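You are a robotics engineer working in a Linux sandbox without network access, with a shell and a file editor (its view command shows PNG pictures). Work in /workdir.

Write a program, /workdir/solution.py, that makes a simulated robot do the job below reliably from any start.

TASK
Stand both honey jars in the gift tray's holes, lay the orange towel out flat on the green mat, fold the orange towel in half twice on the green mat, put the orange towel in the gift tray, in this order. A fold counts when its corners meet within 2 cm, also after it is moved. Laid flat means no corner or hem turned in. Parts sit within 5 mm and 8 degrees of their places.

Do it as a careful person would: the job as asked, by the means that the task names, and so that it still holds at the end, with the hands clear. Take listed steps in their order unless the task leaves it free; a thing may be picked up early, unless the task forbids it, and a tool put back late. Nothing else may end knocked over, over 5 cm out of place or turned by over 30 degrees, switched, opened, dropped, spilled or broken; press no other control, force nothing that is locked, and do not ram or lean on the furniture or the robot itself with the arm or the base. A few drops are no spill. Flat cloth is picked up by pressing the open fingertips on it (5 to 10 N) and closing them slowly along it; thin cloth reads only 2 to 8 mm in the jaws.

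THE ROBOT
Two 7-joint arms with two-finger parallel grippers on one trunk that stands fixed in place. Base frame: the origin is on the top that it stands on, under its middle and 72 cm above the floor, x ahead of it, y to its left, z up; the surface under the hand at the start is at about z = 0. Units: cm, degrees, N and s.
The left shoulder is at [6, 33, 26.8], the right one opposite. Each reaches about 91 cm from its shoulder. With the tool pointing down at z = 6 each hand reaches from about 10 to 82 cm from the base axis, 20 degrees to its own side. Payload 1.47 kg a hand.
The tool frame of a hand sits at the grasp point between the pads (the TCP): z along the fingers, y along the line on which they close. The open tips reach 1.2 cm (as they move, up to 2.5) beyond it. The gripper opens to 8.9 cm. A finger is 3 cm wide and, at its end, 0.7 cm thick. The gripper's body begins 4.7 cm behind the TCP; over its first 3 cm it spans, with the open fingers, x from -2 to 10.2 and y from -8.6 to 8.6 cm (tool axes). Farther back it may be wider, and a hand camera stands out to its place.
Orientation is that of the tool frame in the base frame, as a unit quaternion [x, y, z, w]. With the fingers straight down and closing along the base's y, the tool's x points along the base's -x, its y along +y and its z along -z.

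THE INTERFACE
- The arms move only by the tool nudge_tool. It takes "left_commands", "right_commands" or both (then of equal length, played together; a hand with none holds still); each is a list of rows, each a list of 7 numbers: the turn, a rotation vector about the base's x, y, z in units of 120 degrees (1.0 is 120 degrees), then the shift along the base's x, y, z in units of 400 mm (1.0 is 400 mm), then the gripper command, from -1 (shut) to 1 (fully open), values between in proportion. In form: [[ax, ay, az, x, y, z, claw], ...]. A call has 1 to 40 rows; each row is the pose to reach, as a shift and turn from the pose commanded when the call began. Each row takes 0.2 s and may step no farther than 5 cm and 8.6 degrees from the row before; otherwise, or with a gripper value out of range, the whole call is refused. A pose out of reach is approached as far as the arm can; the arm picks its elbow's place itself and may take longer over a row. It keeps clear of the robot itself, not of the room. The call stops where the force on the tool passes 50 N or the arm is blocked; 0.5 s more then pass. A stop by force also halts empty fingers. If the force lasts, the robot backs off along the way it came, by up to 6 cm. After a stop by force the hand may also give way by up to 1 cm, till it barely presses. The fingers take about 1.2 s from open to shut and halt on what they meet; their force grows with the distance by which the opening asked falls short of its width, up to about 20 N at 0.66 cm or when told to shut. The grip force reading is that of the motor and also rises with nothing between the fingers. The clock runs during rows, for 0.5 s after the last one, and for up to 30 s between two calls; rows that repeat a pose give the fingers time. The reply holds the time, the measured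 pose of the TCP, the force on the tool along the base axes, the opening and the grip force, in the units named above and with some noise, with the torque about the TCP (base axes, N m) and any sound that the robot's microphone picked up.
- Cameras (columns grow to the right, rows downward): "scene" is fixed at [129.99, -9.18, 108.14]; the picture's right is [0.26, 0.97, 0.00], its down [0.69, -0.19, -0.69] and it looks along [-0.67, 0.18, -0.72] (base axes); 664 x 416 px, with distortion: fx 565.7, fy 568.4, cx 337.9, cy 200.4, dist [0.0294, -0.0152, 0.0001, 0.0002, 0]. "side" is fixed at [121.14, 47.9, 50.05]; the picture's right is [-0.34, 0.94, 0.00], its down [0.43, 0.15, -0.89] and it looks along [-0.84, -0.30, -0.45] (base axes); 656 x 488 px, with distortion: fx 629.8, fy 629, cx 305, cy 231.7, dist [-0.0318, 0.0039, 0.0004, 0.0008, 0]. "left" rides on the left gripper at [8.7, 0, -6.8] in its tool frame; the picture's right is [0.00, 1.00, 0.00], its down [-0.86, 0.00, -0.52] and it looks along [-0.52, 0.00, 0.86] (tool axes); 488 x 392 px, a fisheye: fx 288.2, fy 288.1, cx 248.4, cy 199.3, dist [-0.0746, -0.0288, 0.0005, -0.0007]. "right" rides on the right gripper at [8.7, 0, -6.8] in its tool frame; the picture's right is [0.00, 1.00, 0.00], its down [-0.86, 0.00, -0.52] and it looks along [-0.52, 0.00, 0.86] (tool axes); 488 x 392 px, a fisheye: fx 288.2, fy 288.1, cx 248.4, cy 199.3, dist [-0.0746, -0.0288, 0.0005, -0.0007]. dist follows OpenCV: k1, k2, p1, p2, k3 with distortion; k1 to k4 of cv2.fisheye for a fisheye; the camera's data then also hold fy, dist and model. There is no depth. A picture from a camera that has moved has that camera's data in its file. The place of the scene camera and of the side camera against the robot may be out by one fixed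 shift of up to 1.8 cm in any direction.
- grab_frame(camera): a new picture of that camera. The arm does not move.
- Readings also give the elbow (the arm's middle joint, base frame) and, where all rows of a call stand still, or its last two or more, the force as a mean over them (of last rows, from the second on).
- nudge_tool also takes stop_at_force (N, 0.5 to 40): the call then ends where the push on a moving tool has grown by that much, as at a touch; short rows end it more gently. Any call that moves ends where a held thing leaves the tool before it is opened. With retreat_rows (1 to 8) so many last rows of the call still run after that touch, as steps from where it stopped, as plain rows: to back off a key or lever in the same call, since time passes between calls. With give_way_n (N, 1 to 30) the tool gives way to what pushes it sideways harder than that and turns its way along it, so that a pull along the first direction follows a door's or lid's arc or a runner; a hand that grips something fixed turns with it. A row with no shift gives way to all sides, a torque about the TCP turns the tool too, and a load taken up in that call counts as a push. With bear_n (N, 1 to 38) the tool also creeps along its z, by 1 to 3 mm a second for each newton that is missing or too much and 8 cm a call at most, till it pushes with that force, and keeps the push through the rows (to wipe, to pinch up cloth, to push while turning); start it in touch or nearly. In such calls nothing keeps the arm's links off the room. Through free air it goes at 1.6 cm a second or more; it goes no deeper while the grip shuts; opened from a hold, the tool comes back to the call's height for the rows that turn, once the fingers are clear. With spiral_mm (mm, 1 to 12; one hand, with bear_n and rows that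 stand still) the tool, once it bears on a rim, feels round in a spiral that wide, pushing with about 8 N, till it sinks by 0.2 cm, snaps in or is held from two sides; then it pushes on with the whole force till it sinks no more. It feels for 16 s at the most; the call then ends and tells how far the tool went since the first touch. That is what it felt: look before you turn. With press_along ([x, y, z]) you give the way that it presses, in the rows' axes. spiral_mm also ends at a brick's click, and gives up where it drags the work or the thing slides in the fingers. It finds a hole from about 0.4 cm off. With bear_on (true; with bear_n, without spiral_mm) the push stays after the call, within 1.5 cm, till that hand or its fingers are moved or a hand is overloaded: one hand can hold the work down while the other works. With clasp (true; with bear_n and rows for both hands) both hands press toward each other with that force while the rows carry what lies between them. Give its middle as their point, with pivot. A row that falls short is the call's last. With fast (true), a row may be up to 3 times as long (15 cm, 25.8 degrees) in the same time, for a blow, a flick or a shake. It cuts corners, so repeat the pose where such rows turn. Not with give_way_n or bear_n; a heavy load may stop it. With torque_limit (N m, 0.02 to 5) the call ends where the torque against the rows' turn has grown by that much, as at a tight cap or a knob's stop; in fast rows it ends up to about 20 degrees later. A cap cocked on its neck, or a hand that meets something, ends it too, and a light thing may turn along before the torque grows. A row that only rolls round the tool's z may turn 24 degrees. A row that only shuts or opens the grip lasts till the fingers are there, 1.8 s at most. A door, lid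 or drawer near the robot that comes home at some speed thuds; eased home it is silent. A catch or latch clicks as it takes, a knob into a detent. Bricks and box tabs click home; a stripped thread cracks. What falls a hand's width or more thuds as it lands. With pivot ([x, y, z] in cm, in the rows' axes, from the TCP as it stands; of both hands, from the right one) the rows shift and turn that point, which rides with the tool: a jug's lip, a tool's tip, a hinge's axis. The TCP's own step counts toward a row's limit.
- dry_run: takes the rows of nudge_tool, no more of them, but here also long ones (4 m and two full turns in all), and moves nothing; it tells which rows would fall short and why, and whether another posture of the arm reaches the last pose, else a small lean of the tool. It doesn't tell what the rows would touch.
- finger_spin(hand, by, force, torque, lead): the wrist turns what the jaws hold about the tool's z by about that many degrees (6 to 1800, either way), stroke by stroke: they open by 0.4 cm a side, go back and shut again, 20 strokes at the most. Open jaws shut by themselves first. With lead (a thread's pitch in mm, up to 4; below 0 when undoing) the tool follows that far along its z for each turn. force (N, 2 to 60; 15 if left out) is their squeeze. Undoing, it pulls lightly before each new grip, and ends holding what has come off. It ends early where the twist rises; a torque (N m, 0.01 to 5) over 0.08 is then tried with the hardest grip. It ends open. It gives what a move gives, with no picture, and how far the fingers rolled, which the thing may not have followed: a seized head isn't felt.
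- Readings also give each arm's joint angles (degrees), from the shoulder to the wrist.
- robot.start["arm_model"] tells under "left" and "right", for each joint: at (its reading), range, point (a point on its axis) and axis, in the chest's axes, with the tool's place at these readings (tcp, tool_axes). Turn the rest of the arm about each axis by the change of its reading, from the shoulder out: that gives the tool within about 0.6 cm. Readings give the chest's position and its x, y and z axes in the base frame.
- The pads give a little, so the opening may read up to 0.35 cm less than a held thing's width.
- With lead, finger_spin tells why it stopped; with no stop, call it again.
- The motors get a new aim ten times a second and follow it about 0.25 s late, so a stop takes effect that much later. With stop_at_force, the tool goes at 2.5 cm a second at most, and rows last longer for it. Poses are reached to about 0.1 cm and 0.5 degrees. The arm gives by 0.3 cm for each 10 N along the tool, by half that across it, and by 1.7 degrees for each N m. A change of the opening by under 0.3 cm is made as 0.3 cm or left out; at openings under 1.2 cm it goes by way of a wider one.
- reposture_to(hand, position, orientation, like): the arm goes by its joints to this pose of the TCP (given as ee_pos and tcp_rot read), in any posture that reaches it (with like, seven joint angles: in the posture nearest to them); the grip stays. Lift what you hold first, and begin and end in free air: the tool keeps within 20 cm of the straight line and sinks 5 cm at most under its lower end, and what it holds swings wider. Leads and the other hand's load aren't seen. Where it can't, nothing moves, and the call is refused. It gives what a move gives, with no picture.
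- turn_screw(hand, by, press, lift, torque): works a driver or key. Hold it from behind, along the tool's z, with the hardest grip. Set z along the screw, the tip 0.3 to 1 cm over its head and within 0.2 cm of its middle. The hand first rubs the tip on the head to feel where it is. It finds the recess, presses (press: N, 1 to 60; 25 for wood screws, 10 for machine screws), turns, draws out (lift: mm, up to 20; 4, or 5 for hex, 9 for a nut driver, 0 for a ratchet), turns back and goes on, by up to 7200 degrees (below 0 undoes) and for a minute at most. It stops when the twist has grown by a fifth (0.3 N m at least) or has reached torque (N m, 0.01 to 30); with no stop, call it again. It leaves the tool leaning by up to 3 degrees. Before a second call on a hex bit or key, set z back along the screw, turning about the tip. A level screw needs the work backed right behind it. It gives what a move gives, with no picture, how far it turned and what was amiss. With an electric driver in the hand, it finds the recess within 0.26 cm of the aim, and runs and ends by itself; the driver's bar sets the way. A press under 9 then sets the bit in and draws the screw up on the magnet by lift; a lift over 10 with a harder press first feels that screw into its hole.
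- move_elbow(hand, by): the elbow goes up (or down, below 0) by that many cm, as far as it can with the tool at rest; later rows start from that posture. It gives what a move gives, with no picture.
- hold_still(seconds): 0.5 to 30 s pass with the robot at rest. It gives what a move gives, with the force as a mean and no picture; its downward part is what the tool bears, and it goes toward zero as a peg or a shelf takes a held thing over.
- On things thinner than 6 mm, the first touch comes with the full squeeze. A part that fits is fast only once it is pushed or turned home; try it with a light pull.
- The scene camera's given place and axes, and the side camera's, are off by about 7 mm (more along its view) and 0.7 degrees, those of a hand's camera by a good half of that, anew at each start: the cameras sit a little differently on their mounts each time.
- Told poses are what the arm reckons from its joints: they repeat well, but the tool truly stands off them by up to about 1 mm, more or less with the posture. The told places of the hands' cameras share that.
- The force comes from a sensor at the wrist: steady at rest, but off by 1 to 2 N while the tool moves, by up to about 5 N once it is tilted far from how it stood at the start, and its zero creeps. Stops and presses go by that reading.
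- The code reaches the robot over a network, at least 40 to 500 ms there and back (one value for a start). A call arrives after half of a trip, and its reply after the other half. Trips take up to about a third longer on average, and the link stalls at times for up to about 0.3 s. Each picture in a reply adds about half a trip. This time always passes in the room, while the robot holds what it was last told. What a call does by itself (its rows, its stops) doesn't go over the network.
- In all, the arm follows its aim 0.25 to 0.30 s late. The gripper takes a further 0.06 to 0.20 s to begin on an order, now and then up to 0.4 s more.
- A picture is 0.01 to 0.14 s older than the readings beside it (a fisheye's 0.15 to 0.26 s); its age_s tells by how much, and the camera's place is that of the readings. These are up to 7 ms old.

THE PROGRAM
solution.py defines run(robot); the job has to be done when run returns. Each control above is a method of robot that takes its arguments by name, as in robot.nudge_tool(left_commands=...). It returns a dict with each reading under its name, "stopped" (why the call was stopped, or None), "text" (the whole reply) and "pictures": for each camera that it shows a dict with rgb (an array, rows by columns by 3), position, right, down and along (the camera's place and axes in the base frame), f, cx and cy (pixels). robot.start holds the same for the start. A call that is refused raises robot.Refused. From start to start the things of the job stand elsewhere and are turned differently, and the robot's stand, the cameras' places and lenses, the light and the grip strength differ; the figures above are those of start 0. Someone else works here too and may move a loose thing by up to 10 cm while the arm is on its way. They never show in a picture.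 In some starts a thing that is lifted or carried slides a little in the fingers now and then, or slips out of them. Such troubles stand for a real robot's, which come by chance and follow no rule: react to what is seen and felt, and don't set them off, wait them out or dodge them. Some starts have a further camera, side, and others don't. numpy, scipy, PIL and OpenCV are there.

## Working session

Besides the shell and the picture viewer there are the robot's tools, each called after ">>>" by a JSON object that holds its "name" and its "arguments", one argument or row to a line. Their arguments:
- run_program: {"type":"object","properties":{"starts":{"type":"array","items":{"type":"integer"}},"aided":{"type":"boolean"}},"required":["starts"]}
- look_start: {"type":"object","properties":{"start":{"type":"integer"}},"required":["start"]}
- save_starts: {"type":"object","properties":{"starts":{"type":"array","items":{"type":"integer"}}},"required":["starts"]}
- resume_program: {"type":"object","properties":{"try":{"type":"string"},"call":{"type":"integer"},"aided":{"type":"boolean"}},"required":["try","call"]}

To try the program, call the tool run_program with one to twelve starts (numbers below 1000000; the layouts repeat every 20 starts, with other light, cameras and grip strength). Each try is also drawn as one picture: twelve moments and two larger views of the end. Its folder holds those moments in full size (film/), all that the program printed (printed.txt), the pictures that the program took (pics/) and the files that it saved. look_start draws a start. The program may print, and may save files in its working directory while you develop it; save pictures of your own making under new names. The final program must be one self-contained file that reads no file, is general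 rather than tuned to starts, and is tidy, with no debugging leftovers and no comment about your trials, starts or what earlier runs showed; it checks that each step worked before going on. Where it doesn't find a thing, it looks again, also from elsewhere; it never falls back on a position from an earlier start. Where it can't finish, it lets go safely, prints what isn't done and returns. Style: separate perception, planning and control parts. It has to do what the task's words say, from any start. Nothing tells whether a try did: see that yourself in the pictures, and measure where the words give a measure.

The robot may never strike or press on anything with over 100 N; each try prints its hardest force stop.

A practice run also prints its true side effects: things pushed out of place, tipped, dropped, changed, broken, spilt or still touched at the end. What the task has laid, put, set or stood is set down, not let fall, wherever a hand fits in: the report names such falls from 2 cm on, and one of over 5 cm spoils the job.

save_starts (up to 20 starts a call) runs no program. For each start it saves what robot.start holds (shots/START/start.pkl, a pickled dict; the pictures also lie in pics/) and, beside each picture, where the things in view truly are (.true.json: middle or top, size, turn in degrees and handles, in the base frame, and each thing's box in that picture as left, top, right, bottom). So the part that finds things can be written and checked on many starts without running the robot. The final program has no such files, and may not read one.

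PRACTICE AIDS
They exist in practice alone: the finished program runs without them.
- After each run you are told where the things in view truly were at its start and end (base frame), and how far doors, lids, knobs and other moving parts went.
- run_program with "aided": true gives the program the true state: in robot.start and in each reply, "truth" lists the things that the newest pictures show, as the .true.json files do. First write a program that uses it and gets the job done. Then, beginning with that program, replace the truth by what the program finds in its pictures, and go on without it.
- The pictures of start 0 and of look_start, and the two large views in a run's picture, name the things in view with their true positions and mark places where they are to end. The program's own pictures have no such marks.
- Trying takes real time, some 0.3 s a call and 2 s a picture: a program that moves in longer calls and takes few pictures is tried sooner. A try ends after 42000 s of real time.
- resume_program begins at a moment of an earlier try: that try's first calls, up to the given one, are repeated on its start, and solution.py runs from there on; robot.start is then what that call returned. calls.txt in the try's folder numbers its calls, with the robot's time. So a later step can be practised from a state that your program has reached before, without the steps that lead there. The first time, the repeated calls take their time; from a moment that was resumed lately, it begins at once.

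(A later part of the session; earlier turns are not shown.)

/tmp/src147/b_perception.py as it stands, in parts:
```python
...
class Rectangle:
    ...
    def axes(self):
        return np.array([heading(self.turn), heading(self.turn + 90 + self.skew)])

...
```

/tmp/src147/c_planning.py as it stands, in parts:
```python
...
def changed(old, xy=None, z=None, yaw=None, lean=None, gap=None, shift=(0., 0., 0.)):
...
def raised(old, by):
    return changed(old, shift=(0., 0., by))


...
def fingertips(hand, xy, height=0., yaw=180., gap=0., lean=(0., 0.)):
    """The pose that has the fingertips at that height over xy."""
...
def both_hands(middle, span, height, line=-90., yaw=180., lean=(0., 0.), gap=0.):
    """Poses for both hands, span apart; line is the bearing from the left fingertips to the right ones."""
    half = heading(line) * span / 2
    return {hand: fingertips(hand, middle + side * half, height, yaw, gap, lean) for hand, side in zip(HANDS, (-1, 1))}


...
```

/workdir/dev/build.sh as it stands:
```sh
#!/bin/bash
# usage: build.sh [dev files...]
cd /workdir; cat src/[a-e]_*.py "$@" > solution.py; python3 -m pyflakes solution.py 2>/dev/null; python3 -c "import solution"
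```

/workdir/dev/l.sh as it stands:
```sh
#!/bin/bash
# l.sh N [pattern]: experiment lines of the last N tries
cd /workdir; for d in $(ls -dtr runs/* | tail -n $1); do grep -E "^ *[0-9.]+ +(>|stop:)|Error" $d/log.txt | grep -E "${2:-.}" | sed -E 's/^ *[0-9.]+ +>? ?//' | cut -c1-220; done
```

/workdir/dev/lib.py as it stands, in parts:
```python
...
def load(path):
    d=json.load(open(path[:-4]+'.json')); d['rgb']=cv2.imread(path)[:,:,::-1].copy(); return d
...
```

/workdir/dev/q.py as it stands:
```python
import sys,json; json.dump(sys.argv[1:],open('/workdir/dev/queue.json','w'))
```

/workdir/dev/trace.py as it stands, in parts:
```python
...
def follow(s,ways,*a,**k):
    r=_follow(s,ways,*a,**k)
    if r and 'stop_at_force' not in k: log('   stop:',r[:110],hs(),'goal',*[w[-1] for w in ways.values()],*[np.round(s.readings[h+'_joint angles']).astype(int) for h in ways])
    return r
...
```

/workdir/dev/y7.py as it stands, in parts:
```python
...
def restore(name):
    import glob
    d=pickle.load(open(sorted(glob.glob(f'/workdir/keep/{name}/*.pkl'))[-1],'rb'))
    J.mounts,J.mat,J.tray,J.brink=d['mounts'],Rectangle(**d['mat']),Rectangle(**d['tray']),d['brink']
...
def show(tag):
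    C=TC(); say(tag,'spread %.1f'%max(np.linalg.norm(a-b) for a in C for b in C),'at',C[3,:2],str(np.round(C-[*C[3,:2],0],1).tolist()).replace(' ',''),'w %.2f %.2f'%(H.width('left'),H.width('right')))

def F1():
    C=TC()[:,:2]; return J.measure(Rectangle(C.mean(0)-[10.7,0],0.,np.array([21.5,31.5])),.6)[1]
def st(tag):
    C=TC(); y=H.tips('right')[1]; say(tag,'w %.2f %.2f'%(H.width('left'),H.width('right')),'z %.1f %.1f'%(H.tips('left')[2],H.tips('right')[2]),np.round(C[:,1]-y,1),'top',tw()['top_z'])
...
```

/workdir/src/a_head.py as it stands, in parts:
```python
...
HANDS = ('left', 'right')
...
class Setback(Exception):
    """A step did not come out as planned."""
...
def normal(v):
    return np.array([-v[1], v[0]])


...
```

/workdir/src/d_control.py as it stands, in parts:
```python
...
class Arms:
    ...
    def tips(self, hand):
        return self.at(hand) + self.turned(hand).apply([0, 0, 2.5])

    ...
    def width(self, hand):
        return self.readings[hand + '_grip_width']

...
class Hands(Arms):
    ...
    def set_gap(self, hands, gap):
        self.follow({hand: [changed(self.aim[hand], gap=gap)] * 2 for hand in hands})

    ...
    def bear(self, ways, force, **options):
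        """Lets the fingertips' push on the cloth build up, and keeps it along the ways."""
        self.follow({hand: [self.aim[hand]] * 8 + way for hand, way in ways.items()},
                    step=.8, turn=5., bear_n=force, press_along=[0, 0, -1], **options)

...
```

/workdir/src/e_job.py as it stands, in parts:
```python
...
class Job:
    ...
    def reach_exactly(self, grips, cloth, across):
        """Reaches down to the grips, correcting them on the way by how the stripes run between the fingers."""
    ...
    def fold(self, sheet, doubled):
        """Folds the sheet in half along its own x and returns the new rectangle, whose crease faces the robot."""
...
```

```bash
cd /workdir; cat >> dev/y7.py <<'E'
def unjam(run,rolls,gap=2.2,again=True,finish=False):
    restore('%s_start%d'%(run,S))
    def lm(cloth,R,doubled):
        G=both_hands(R.middle+[0,.07],R.size[0]-3.2,0.,R.turn,180.+R.turn,gap=5.6)
        J.reach_exactly(G,cloth,normal(R.axes()[0])); st('down')
        H.bear({h:[changed(H.aim[h],gap=g) for g in np.linspace(5.6,1.3,7)] for h in HANDS},11.); st('gathered')
        H.set_gap(HANDS,0.); st('shut'); a=H.aim['right'].copy(); T=H.tips('right')
        for r in rolls:
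            if H.width('right')<.8: break
            p=changed(fingertips('right',T[:2]+[0,.015*r],.2+gap/2*abs(np.sin(np.radians(r))),a[3],0.,np.array([0.,r])),gap=gap)
            H.set_gap(['right'],gap); H.follow({'right':[p]}); H.set_gap(['right'],0.); st('rolled %d'%r)
            if again:
                H.follow({'right':[changed(a,shift=(0,0,.8))]}); H.set_gap(['right'],1.4); H.follow({'right':[changed(a,gap=1.4)]},step=.3); H.set_gap(['right'],0.); st('again')
        H.follow({'left':[raised(H.aim['left'],5.)],'right':[raised(a,5.)]},step=1.); st('up')
        if not finish or not .32<H.width('right')<.8: raise Setback('stop')
    J.lift_middle=lm
    R=J.fold(F1(),True); show('folded')
E
dev/build.sh dev/trace.py dev/y7.py; python3 dev/q.py "unjam('114',(30,42,-30))" "unjam('114',(-30,-42,30))"
python3 - <<'E'
import pickle,numpy as np
from scipy.optimize import least_squares
O=pickle.load(open('/tmp/pk.pkl','rb')); O=[d for d in O if d['p'][2]<1.5]
D=np.array([d['D'] for d in O]); sf=np.array([d['sf'] for d in O]); fo=np.array([d['fo'] for d in O]); ls=np.array([d['ls'] for d in O]); fl=np.array([d['flaw'] for d in O]); L=np.array([d['size'][0] for d in O]); W=np.array([d['size'][1] for d in O])
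for name,f,p in [('old',lambda p:np.hypot(p[0]*sf.max(1),p[1]*fl),[1,1.5]),('fo',lambda p:np.hypot(p[0]*sf.max(1),p[1]*fo),[1,1.5]),
  ('fo+ls',lambda p:np.hypot(p[0]*sf.max(1),p[1]*fo+p[2]*(ls-21.5)),[1,1.5,.5]),('fo+L',lambda p:np.hypot(p[0]*sf.max(1),p[1]*fo+p[2]*(L-21.5)),[1,1.5,.5])]:
    r=least_squares(lambda p:f(p)-D,p,loss='soft_l1',f_scale=.2); P=f(r.x); print(name,r.x.round(2),np.std(P-D).round(3),[(t,int((P<t).sum()),int(((P<t)&(D>1.97)).sum())) for t in (1.5,1.6,1.7,1.8,1.9,2.)],len(D),(D>1.97).sum())
E
```

```text
old [0.95 1.59] 0.299 [(1.5, 56, 0), (1.6, 72, 3), (1.7, 84, 6), (1.8, 88, 8), (1.9, 93, 11), (2.0, 105, 18)] 135 39
fo [0.94 1.66] 0.282 [(1.5, 55, 0), (1.6, 77, 3), (1.7, 87, 6), (1.8, 90, 6), (1.9, 97, 11), (2.0, 104, 17)] 135 39
fo+ls [0.91 1.52 0.29] 0.278 [(1.5, 53, 0), (1.6, 72, 1), (1.7, 85, 5), (1.8, 90, 6), (1.9, 96, 11), (2.0, 105, 17)] 135 39
fo+L [0.91 1.46 0.49] 0.279 [(1.5, 55, 0), (1.6, 72, 1), (1.7, 86, 6), (1.8, 90, 6), (1.9, 95, 10), (2.0, 103, 16)] 135 39
```

>>> {"name": "resume_program", "arguments": {
  "try": "114_start149",
  "call": 159,
  "aided": true
}}

```text
start 149: the program ran to its end; ended at 525 s after 20 calls; force stops 0; side effects: gift towel is still touched; picture: runs/150_start149/film.png
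truly, at the start (base frame, cm): little honey jar middle [31.9, 21.9, 3.8], turned 71.0 degrees; little honey jar middle [35.3, 31.6, 3.8], turned 54.0 degrees; orange towel middle [39.5, -17.0, 2.1], its own corners [[28.7, -26.2, 0.6], [30.3, -17.8, 0.1], [51.4, -11.7, 0.7], [35.2, -21.2, 5.6]], 20% lying open; green mat top [30.0, 15.5, 0.0], turned 90.0 degrees; gift tray top [37.5, 53.0, 0.5], turned 90.0 degrees; gift tray middle [34.0, 53.0, 1.8], turned 90.0 degrees
truly, at the end (base frame, cm): little honey jar middle [19.7, 60.1, 4.3], turned 157.0 degrees; little honey jar middle [19.6, 46.0, 4.3], turned 70.0 degrees; orange towel middle [39.4, 7.7, 1.8], its own corners [[49.7, -4.3, 1.2], [50.9, 16.8, 0.2], [49.9, 20.3, 0.3], [49.9, -4.1, 0.3]], 40% lying open; green mat top [30.0, 15.5, 0.0], turned 90.0 degrees; gift tray top [37.5, 53.0, 0.5], turned 90.0 degrees
```

>>> {"name": "resume_program", "arguments": {
  "try": "114_start149",
  "call": 159,
  "aided": true
}}

```text
start 149: the program ran to its end; ended at 524 s after 20 calls; force stops 0; side effects: gift towel is still touched; picture: runs/151_start149/film.png
truly, at the start (base frame, cm): little honey jar middle [31.9, 21.9, 3.8], turned 71.0 degrees; little honey jar middle [35.3, 31.6, 3.8], turned 54.0 degrees; orange towel middle [39.5, -17.0, 2.1], its own corners [[28.7, -26.2, 0.6], [30.3, -17.8, 0.1], [51.4, -11.7, 0.7], [35.2, -21.2, 5.6]], 20% lying open; green mat top [30.0, 15.5, 0.0], turned 90.0 degrees; gift tray top [37.5, 53.0, 0.5], turned 90.0 degrees; gift tray middle [34.0, 53.0, 1.8], turned 90.0 degrees
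truly, at the end (base frame, cm): little honey jar middle [19.7, 60.1, 4.3], turned 157.0 degrees; little honey jar middle [19.6, 46.0, 4.3], turned 70.0 degrees; orange towel middle [39.5, 8.1, 1.8], its own corners [[50.7, -2.6, 1.0], [50.3, 18.7, 0.3], [50.0, 20.3, 0.3], [49.9, -4.0, 0.7]], 40% lying open; green mat top [30.0, 15.5, 0.0], turned 90.0 degrees; gift tray top [37.5, 53.0, 0.5], turned 90.0 degrees
```

```bash
cd /workdir; dev/l.sh 2
```

```text
down w 5.64 5.60 z 0.4 0.2 [-16.1  15.6  16.2 -15.6] top 1.0
gathered w 1.24 1.36 z 0.2 0.2 [-14.   13.3  14.3 -13.6] top 2.1
shut w 0.40 1.16 z 0.2 0.2 [-13.9  13.1  14.2 -13.6] top 2.1
rolled 30 w 0.40 0.44 z 0.2 0.9 [-13.9  11.6  14.3 -13.6] top 2.8
again w 0.40 0.40 z 0.2 0.3 [-13.9  10.8  14.2 -13.7] top 3.3
up w 0.40 0.40 z 4.8 5.2 [-12.5   8.6  12.1 -12.3] top 8.2
!! stop
down w 5.64 5.60 z 0.3 0.2 [-16.1  15.6  16.2 -15.6] top 1.0
gathered w 1.04 1.44 z 0.2 0.3 [-14.   13.3  14.2 -13.5] top 2.1
shut w 0.40 1.20 z 0.2 0.3 [-13.9  13.2  14.2 -13.7] top 2.1
rolled -30 w 0.40 0.40 z 0.2 1.0 [-13.3  12.4  14.  -13.6] top 2.9
again w 0.40 0.40 z 0.2 0.3 [-12.6  12.5  14.  -13.9] top 3.4
up w 0.40 0.36 z 4.8 5.2 [-10.8  10.5  12.1 -12.2] top 8.3
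!! stop
```

```bash
cd /workdir; f(){ awk -v a=$2 -v b=$3 '$1>=a && $1<=b' runs/149_start$1/log.txt | grep -E "tip|gather|let_go|!!|stretch" | sed -E 's/ d\[.*//' | cut -c1-215; echo; }; f 320 840 1150; f 329 985 1219
```

```text
 842.3   let_go  l[42.3,48.0,28.5] w5.96 r[31.0,-51.2,34.0] w6.00 C[[39.1,39.2,0.6],[38.8,39.0,1.3],[39.0,38.6,1.3],[39.1,38.8,1.1]] o0.22 top5.3
 884.6    gather  l[47.4,47.9,5.1] w0.60 r[30.9,-51.2,28.0] w8.88 C[[39.3,40.4,0.6],[40.0,40.8,1.3],[39.6,40.1,1.2],[39.4,40.4,1.0]] o0.17 top5.6
 914.5     let_go  l[35.9,-21.0,10.6] w6.00 r[31.0,-51.2,28.0] w8.88 C[[27.4,-21.7,0.1],[30.3,-30.6,1.6],[29.5,-29.7,0.1],[30.2,-26.3,0.1]] o0.17 top5.3
 931.0     let_go  l[29.0,6.1,9.1] w8.88 r[31.0,-51.1,28.0] w8.88 C[[27.4,-21.7,0.1],[30.3,-30.6,1.6],[29.5,-29.7,0.1],[30.2,-26.3,0.1]] o0.17 top5.3
 946.9     let_go  l[29.0,6.0,9.1] w8.88 r[31.0,-51.2,27.9] w8.88 C[[27.4,-21.7,0.1],[30.3,-30.6,1.6],[29.5,-29.7,0.1],[30.2,-26.3,0.1]] o0.17 top5.3
 949.4    !! trail the towel is not where it should be l[29.1,6.1,27.4] w8.88 r[31.0,-51.2,28.0] w8.88 C[[27.4,-21.7,0.1],[30.3,-30.6,1.6],[29.5,-29.7,0.1],[30.2,-26.3,0.1]] o0.17 top5.3
 952.0   let_go  l[29.0,6.1,33.4] w6.00 r[31.0,-51.1,34.0] w6.00 C[[27.4,-21.7,0.1],[30.3,-30.6,1.6],[29.5,-29.7,0.1],[30.2,-26.3,0.1]] o0.17 top5.3
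 977.6    gather  l[31.1,51.2,28.0] w8.88 r[42.2,-21.8,5.0] w0.69 C[[27.5,-21.8,0.1],[32.4,-32.1,0.1],[30.0,-29.1,0.1],[30.5,-26.2,0.1]] o0.15 top6.1
 989.1     let_go  l[31.1,51.2,27.9] w8.88 r[36.0,26.4,10.5] w5.96 C[[30.2,24.3,0.1],[29.5,16.8,0.1],[31.1,20.2,0.1],[31.6,21.2,0.1]] o0.16 top6.0
 995.4     tip [28.7 15.9] [0. 1.] l[29.0,-0.6,27.4] w8.88 r[31.0,-51.2,28.0] w8.88 C[[30.2,24.3,0.1],[29.5,16.8,0.1],[31.1,20.2,0.1],[31.6,21.2,0.1]] o0.16 top6.0
1014.0     gather  l[28.7,18.4,4.9] w0.39 r[31.0,-51.2,28.0] w8.88 C[[31.0,22.9,0.1],[27.8,18.4,2.2],[31.3,18.3,1.9],[31.4,19.8,0.2]] o0.17 top4.6
1027.2    tip [32. 32.] [-0.1  1. ] l[36.0,37.0,29.0] w0.39 r[29.1,8.0,27.4] w8.88 C[[27.9,31.9,1.5],[35.1,36.8,26.1],[38.7,36.8,26.0],[33.5,32.1,1.3]] o0.11 top28.1
1042.3     let_go  l[36.0,-21.0,10.5] w5.91 r[31.0,-51.1,28.0] w8.88 C[[31.8,0.1,0.7],[34.5,-23.2,0.1],[38.2,-23.6,0.1],[34.1,-1.6,0.2]] o0.31 top4.2
1045.8     tip [35.6  8.6] [-0.2 -1. ] l[29.1,6.0,27.4] w8.88 r[31.0,-51.2,28.0] w8.88 C[[31.8,0.1,0.7],[34.5,-23.2,0.1],[38.2,-23.6,0.1],[34.1,-1.6,0.2]] o0.31 top4.2
1063.6     gather  l[35.1,6.2,4.4] w0.23 r[31.0,-51.2,28.0] w8.88 C[[31.9,1.1,0.1],[33.9,-23.0,0.1],[37.7,-23.4,0.1],[34.2,-0.7,0.1]] o0.31 top4.0
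1076.6    tip [35.4 28.5] [0.3 1. ] l[36.0,37.0,29.0] w0.23 r[29.0,8.0,27.4] w8.88 C[[30.8,44.9,14.6],[37.3,29.6,0.1],[40.4,30.4,0.1],[36.8,39.9,7.2]] o0.14 top27.6
1091.4     let_go  l[36.0,-21.0,10.6] w6.00 r[31.0,-51.1,28.0] w8.88 C[[35.4,-12.5,2.0],[35.9,6.0,0.8],[36.4,7.5,1.5],[38.0,-6.0,1.9]] o0.38 top4.0
1094.8     tip [36.3  7.7] [ 0.1 -1. ] l[29.1,6.0,27.3] w8.88 r[31.0,-51.1,28.0] w8.88 C[[35.4,-12.5,2.0],[35.9,6.0,0.8],[36.4,7.5,1.5],[38.0,-6.0,1.9]] o0.38 top4.0
1112.9     gather  l[36.6,5.1,4.4] w0.23 r[31.0,-51.1,28.0] w8.88 C[[35.3,-10.9,1.9],[35.8,7.2,0.8],[36.6,5.3,1.8],[37.9,-4.3,1.9]] o0.38 top3.9
1125.9    tip [35.4  5.9] [0.3 1. ] l[35.9,37.0,29.0] w0.23 r[29.0,8.0,27.5] w8.88 C[[35.2,5.7,1.3],[35.1,29.6,0.9],[35.9,37.2,26.3],[35.3,39.4,2.7]] o0.31 top27.7
1128.4    tip [35.4  5.9] [0.3 1. ] l[35.9,37.0,29.0] w0.23 r[29.1,8.0,27.4] w8.88 C[[35.2,5.7,1.3],[35.1,29.6,0.9],[35.9,37.2,26.3],[35.3,39.4,2.7]] o0.31 top27.7
1143.7    gather  l[35.9,37.0,29.0] w0.23 r[36.2,8.2,4.4] w0.16 C[[36.1,7.6,1.7],[35.1,29.6,0.9],[35.9,37.2,26.3],[35.2,39.4,2.7]] o0.31 top27.7
1147.2   !! take_long_hem the fingers are empty l[53.0,21.4,32.4] w0.23 r[53.0,-8.6,32.5] w0.12 C[[53.1,-9.3,29.6],[50.7,-2.1,4.6],[53.0,21.7,29.8],[48.4,15.4,4.5]] o0.24 top31.2

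 986.7   let_go  l[29.7,8.0,15.2] w5.97 r[48.1,8.5,15.2] w5.99 C[[50.3,-4.8,0.6],[49.5,21.0,0.6],[48.7,23.2,0.1],[49.5,-5.6,0.7]] o0.44 top3.5
1005.9    tip [49.5 -5.8] [-0.6  0.8] l[33.9,7.9,27.5] w8.88 r[31.0,-51.2,28.0] w8.88 C[[50.3,-4.8,0.6],[49.5,21.0,0.6],[48.7,23.2,0.1],[49.5,-5.6,0.7]] o0.44 top3.5
1027.2    gather  l[48.1,-4.0,4.4] w0.35 r[31.0,-51.2,28.0] w8.88 C[[48.8,-3.5,2.5],[49.5,21.2,0.6],[48.8,23.4,0.2],[48.2,-4.6,1.1]] o0.47 top3.7
1040.5    tip [38.7 28.2] [-0.  1.] l[35.9,37.0,29.0] w0.35 r[28.9,8.0,27.4] w8.88 C[[36.6,37.0,27.2],[39.3,41.8,0.1],[41.2,38.5,0.1],[35.5,36.3,25.8]] o0.12 top28.4
1056.3     let_go  l[35.9,-20.9,10.5] w5.99 r[31.1,-51.2,28.0] w8.88 C[[36.3,-25.2,0.1],[49.5,-1.5,0.1],[48.8,-0.7,0.1],[34.6,-25.0,0.1]] o0.29 top5.7
1059.8     tip [31.6  8. ] [ 0.5 -0.9] l[28.9,5.9,27.4] w8.88 r[31.0,-51.2,28.0] w8.88 C[[36.3,-25.2,0.1],[49.5,-1.5,0.1],[48.8,-0.7,0.1],[34.6,-25.0,0.1]] o0.29 top5.7
1074.5     gather  l[32.8,5.8,4.5] w1.27 r[31.0,-51.2,28.0] w8.88 C[[36.1,-24.2,0.1],[49.0,0.6,0.1],[48.2,1.3,0.1],[34.6,-24.0,0.1]] o0.28 top5.0
1087.6    tip [37.5 27.9] [-0.1  1. ] l[35.8,37.0,29.0] w1.24 r[28.9,8.0,27.4] w8.88 C[[35.5,34.5,0.1],[38.7,39.4,7.4],[36.1,41.3,10.4],[35.0,32.6,0.1]] o0.11 top28.4
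1103.2     let_go  l[35.9,-21.0,10.4] w5.97 r[31.1,-51.1,28.0] w8.88 C[[36.8,7.1,0.5],[42.3,-6.1,2.3],[27.0,-10.0,0.5],[36.0,5.0,0.1]] o0.29 top4.6
1106.8     tip [37.8  8. ] [ 0.1 -1. ] l[29.0,6.0,27.5] w8.88 r[31.0,-51.2,28.0] w8.88 C[[36.8,7.1,0.5],[42.3,-6.1,2.3],[27.0,-10.0,0.5],[36.0,5.0,0.1]] o0.29 top4.6
1121.9     gather  l[38.1,5.7,4.6] w0.49 r[31.0,-51.2,28.0] w8.88 C[[37.2,5.8,1.9],[42.9,-3.5,1.6],[27.1,-8.3,0.8],[35.4,6.0,1.4]] o0.28 top5.0
1135.2    tip [34.8 31.8] [0.3 0.9] l[35.8,36.9,29.0] w0.49 r[28.9,8.1,27.4] w8.88 C[[34.9,37.1,26.2],[32.9,30.7,5.9],[24.8,37.2,0.4],[33.4,37.4,25.4]] o0.10 top29.4
1150.8     let_go  l[35.8,-20.9,10.5] w6.05 r[31.0,-51.2,28.0] w8.88 C[[33.5,-26.5,1.3],[35.3,-12.1,0.1],[28.2,-3.2,0.1],[32.3,-24.3,2.9]] o0.31 top4.6
1154.3     tip [36.6  5. ] [-0. -1.] l[29.0,6.0,27.4] w8.88 r[31.0,-51.2,28.0] w8.88 C[[33.5,-26.5,1.3],[35.3,-12.1,0.1],[28.2,-3.2,0.1],[32.3,-24.2,2.9]] o0.31 top4.6
1169.0     gather  l[36.5,2.5,4.2] w0.24 r[31.0,-51.2,28.0] w8.88 C[[33.5,-25.4,1.1],[35.5,-10.7,0.1],[28.3,-1.5,0.1],[32.3,-22.3,2.9]] o0.30 top4.5
1182.1    tip [35.7 27.2] [0.1 1. ] l[35.9,37.0,29.1] w0.24 r[28.9,8.0,27.5] w8.88 C[[36.9,26.7,1.3],[45.9,39.4,2.2],[27.8,36.8,19.5],[28.1,36.9,0.8]] o0.13 top28.7
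1197.9     let_go  l[35.9,-20.9,10.5] w6.05 r[31.0,-51.1,27.9] w8.88 C[[37.4,14.5,0.1],[49.1,0.1,0.3],[26.8,-19.9,0.2],[28.8,-2.5,0.1]] o0.40 top3.6
1201.4     tip [37.3 14.3] [ 0.1 -1. ] l[28.9,5.9,27.3] w8.88 r[31.0,-51.1,28.1] w8.88 C[[37.4,14.5,0.1],[49.1,0.1,0.3],[26.8,-19.9,0.2],[28.8,-2.5,0.1]] o0.40 top3.6
```

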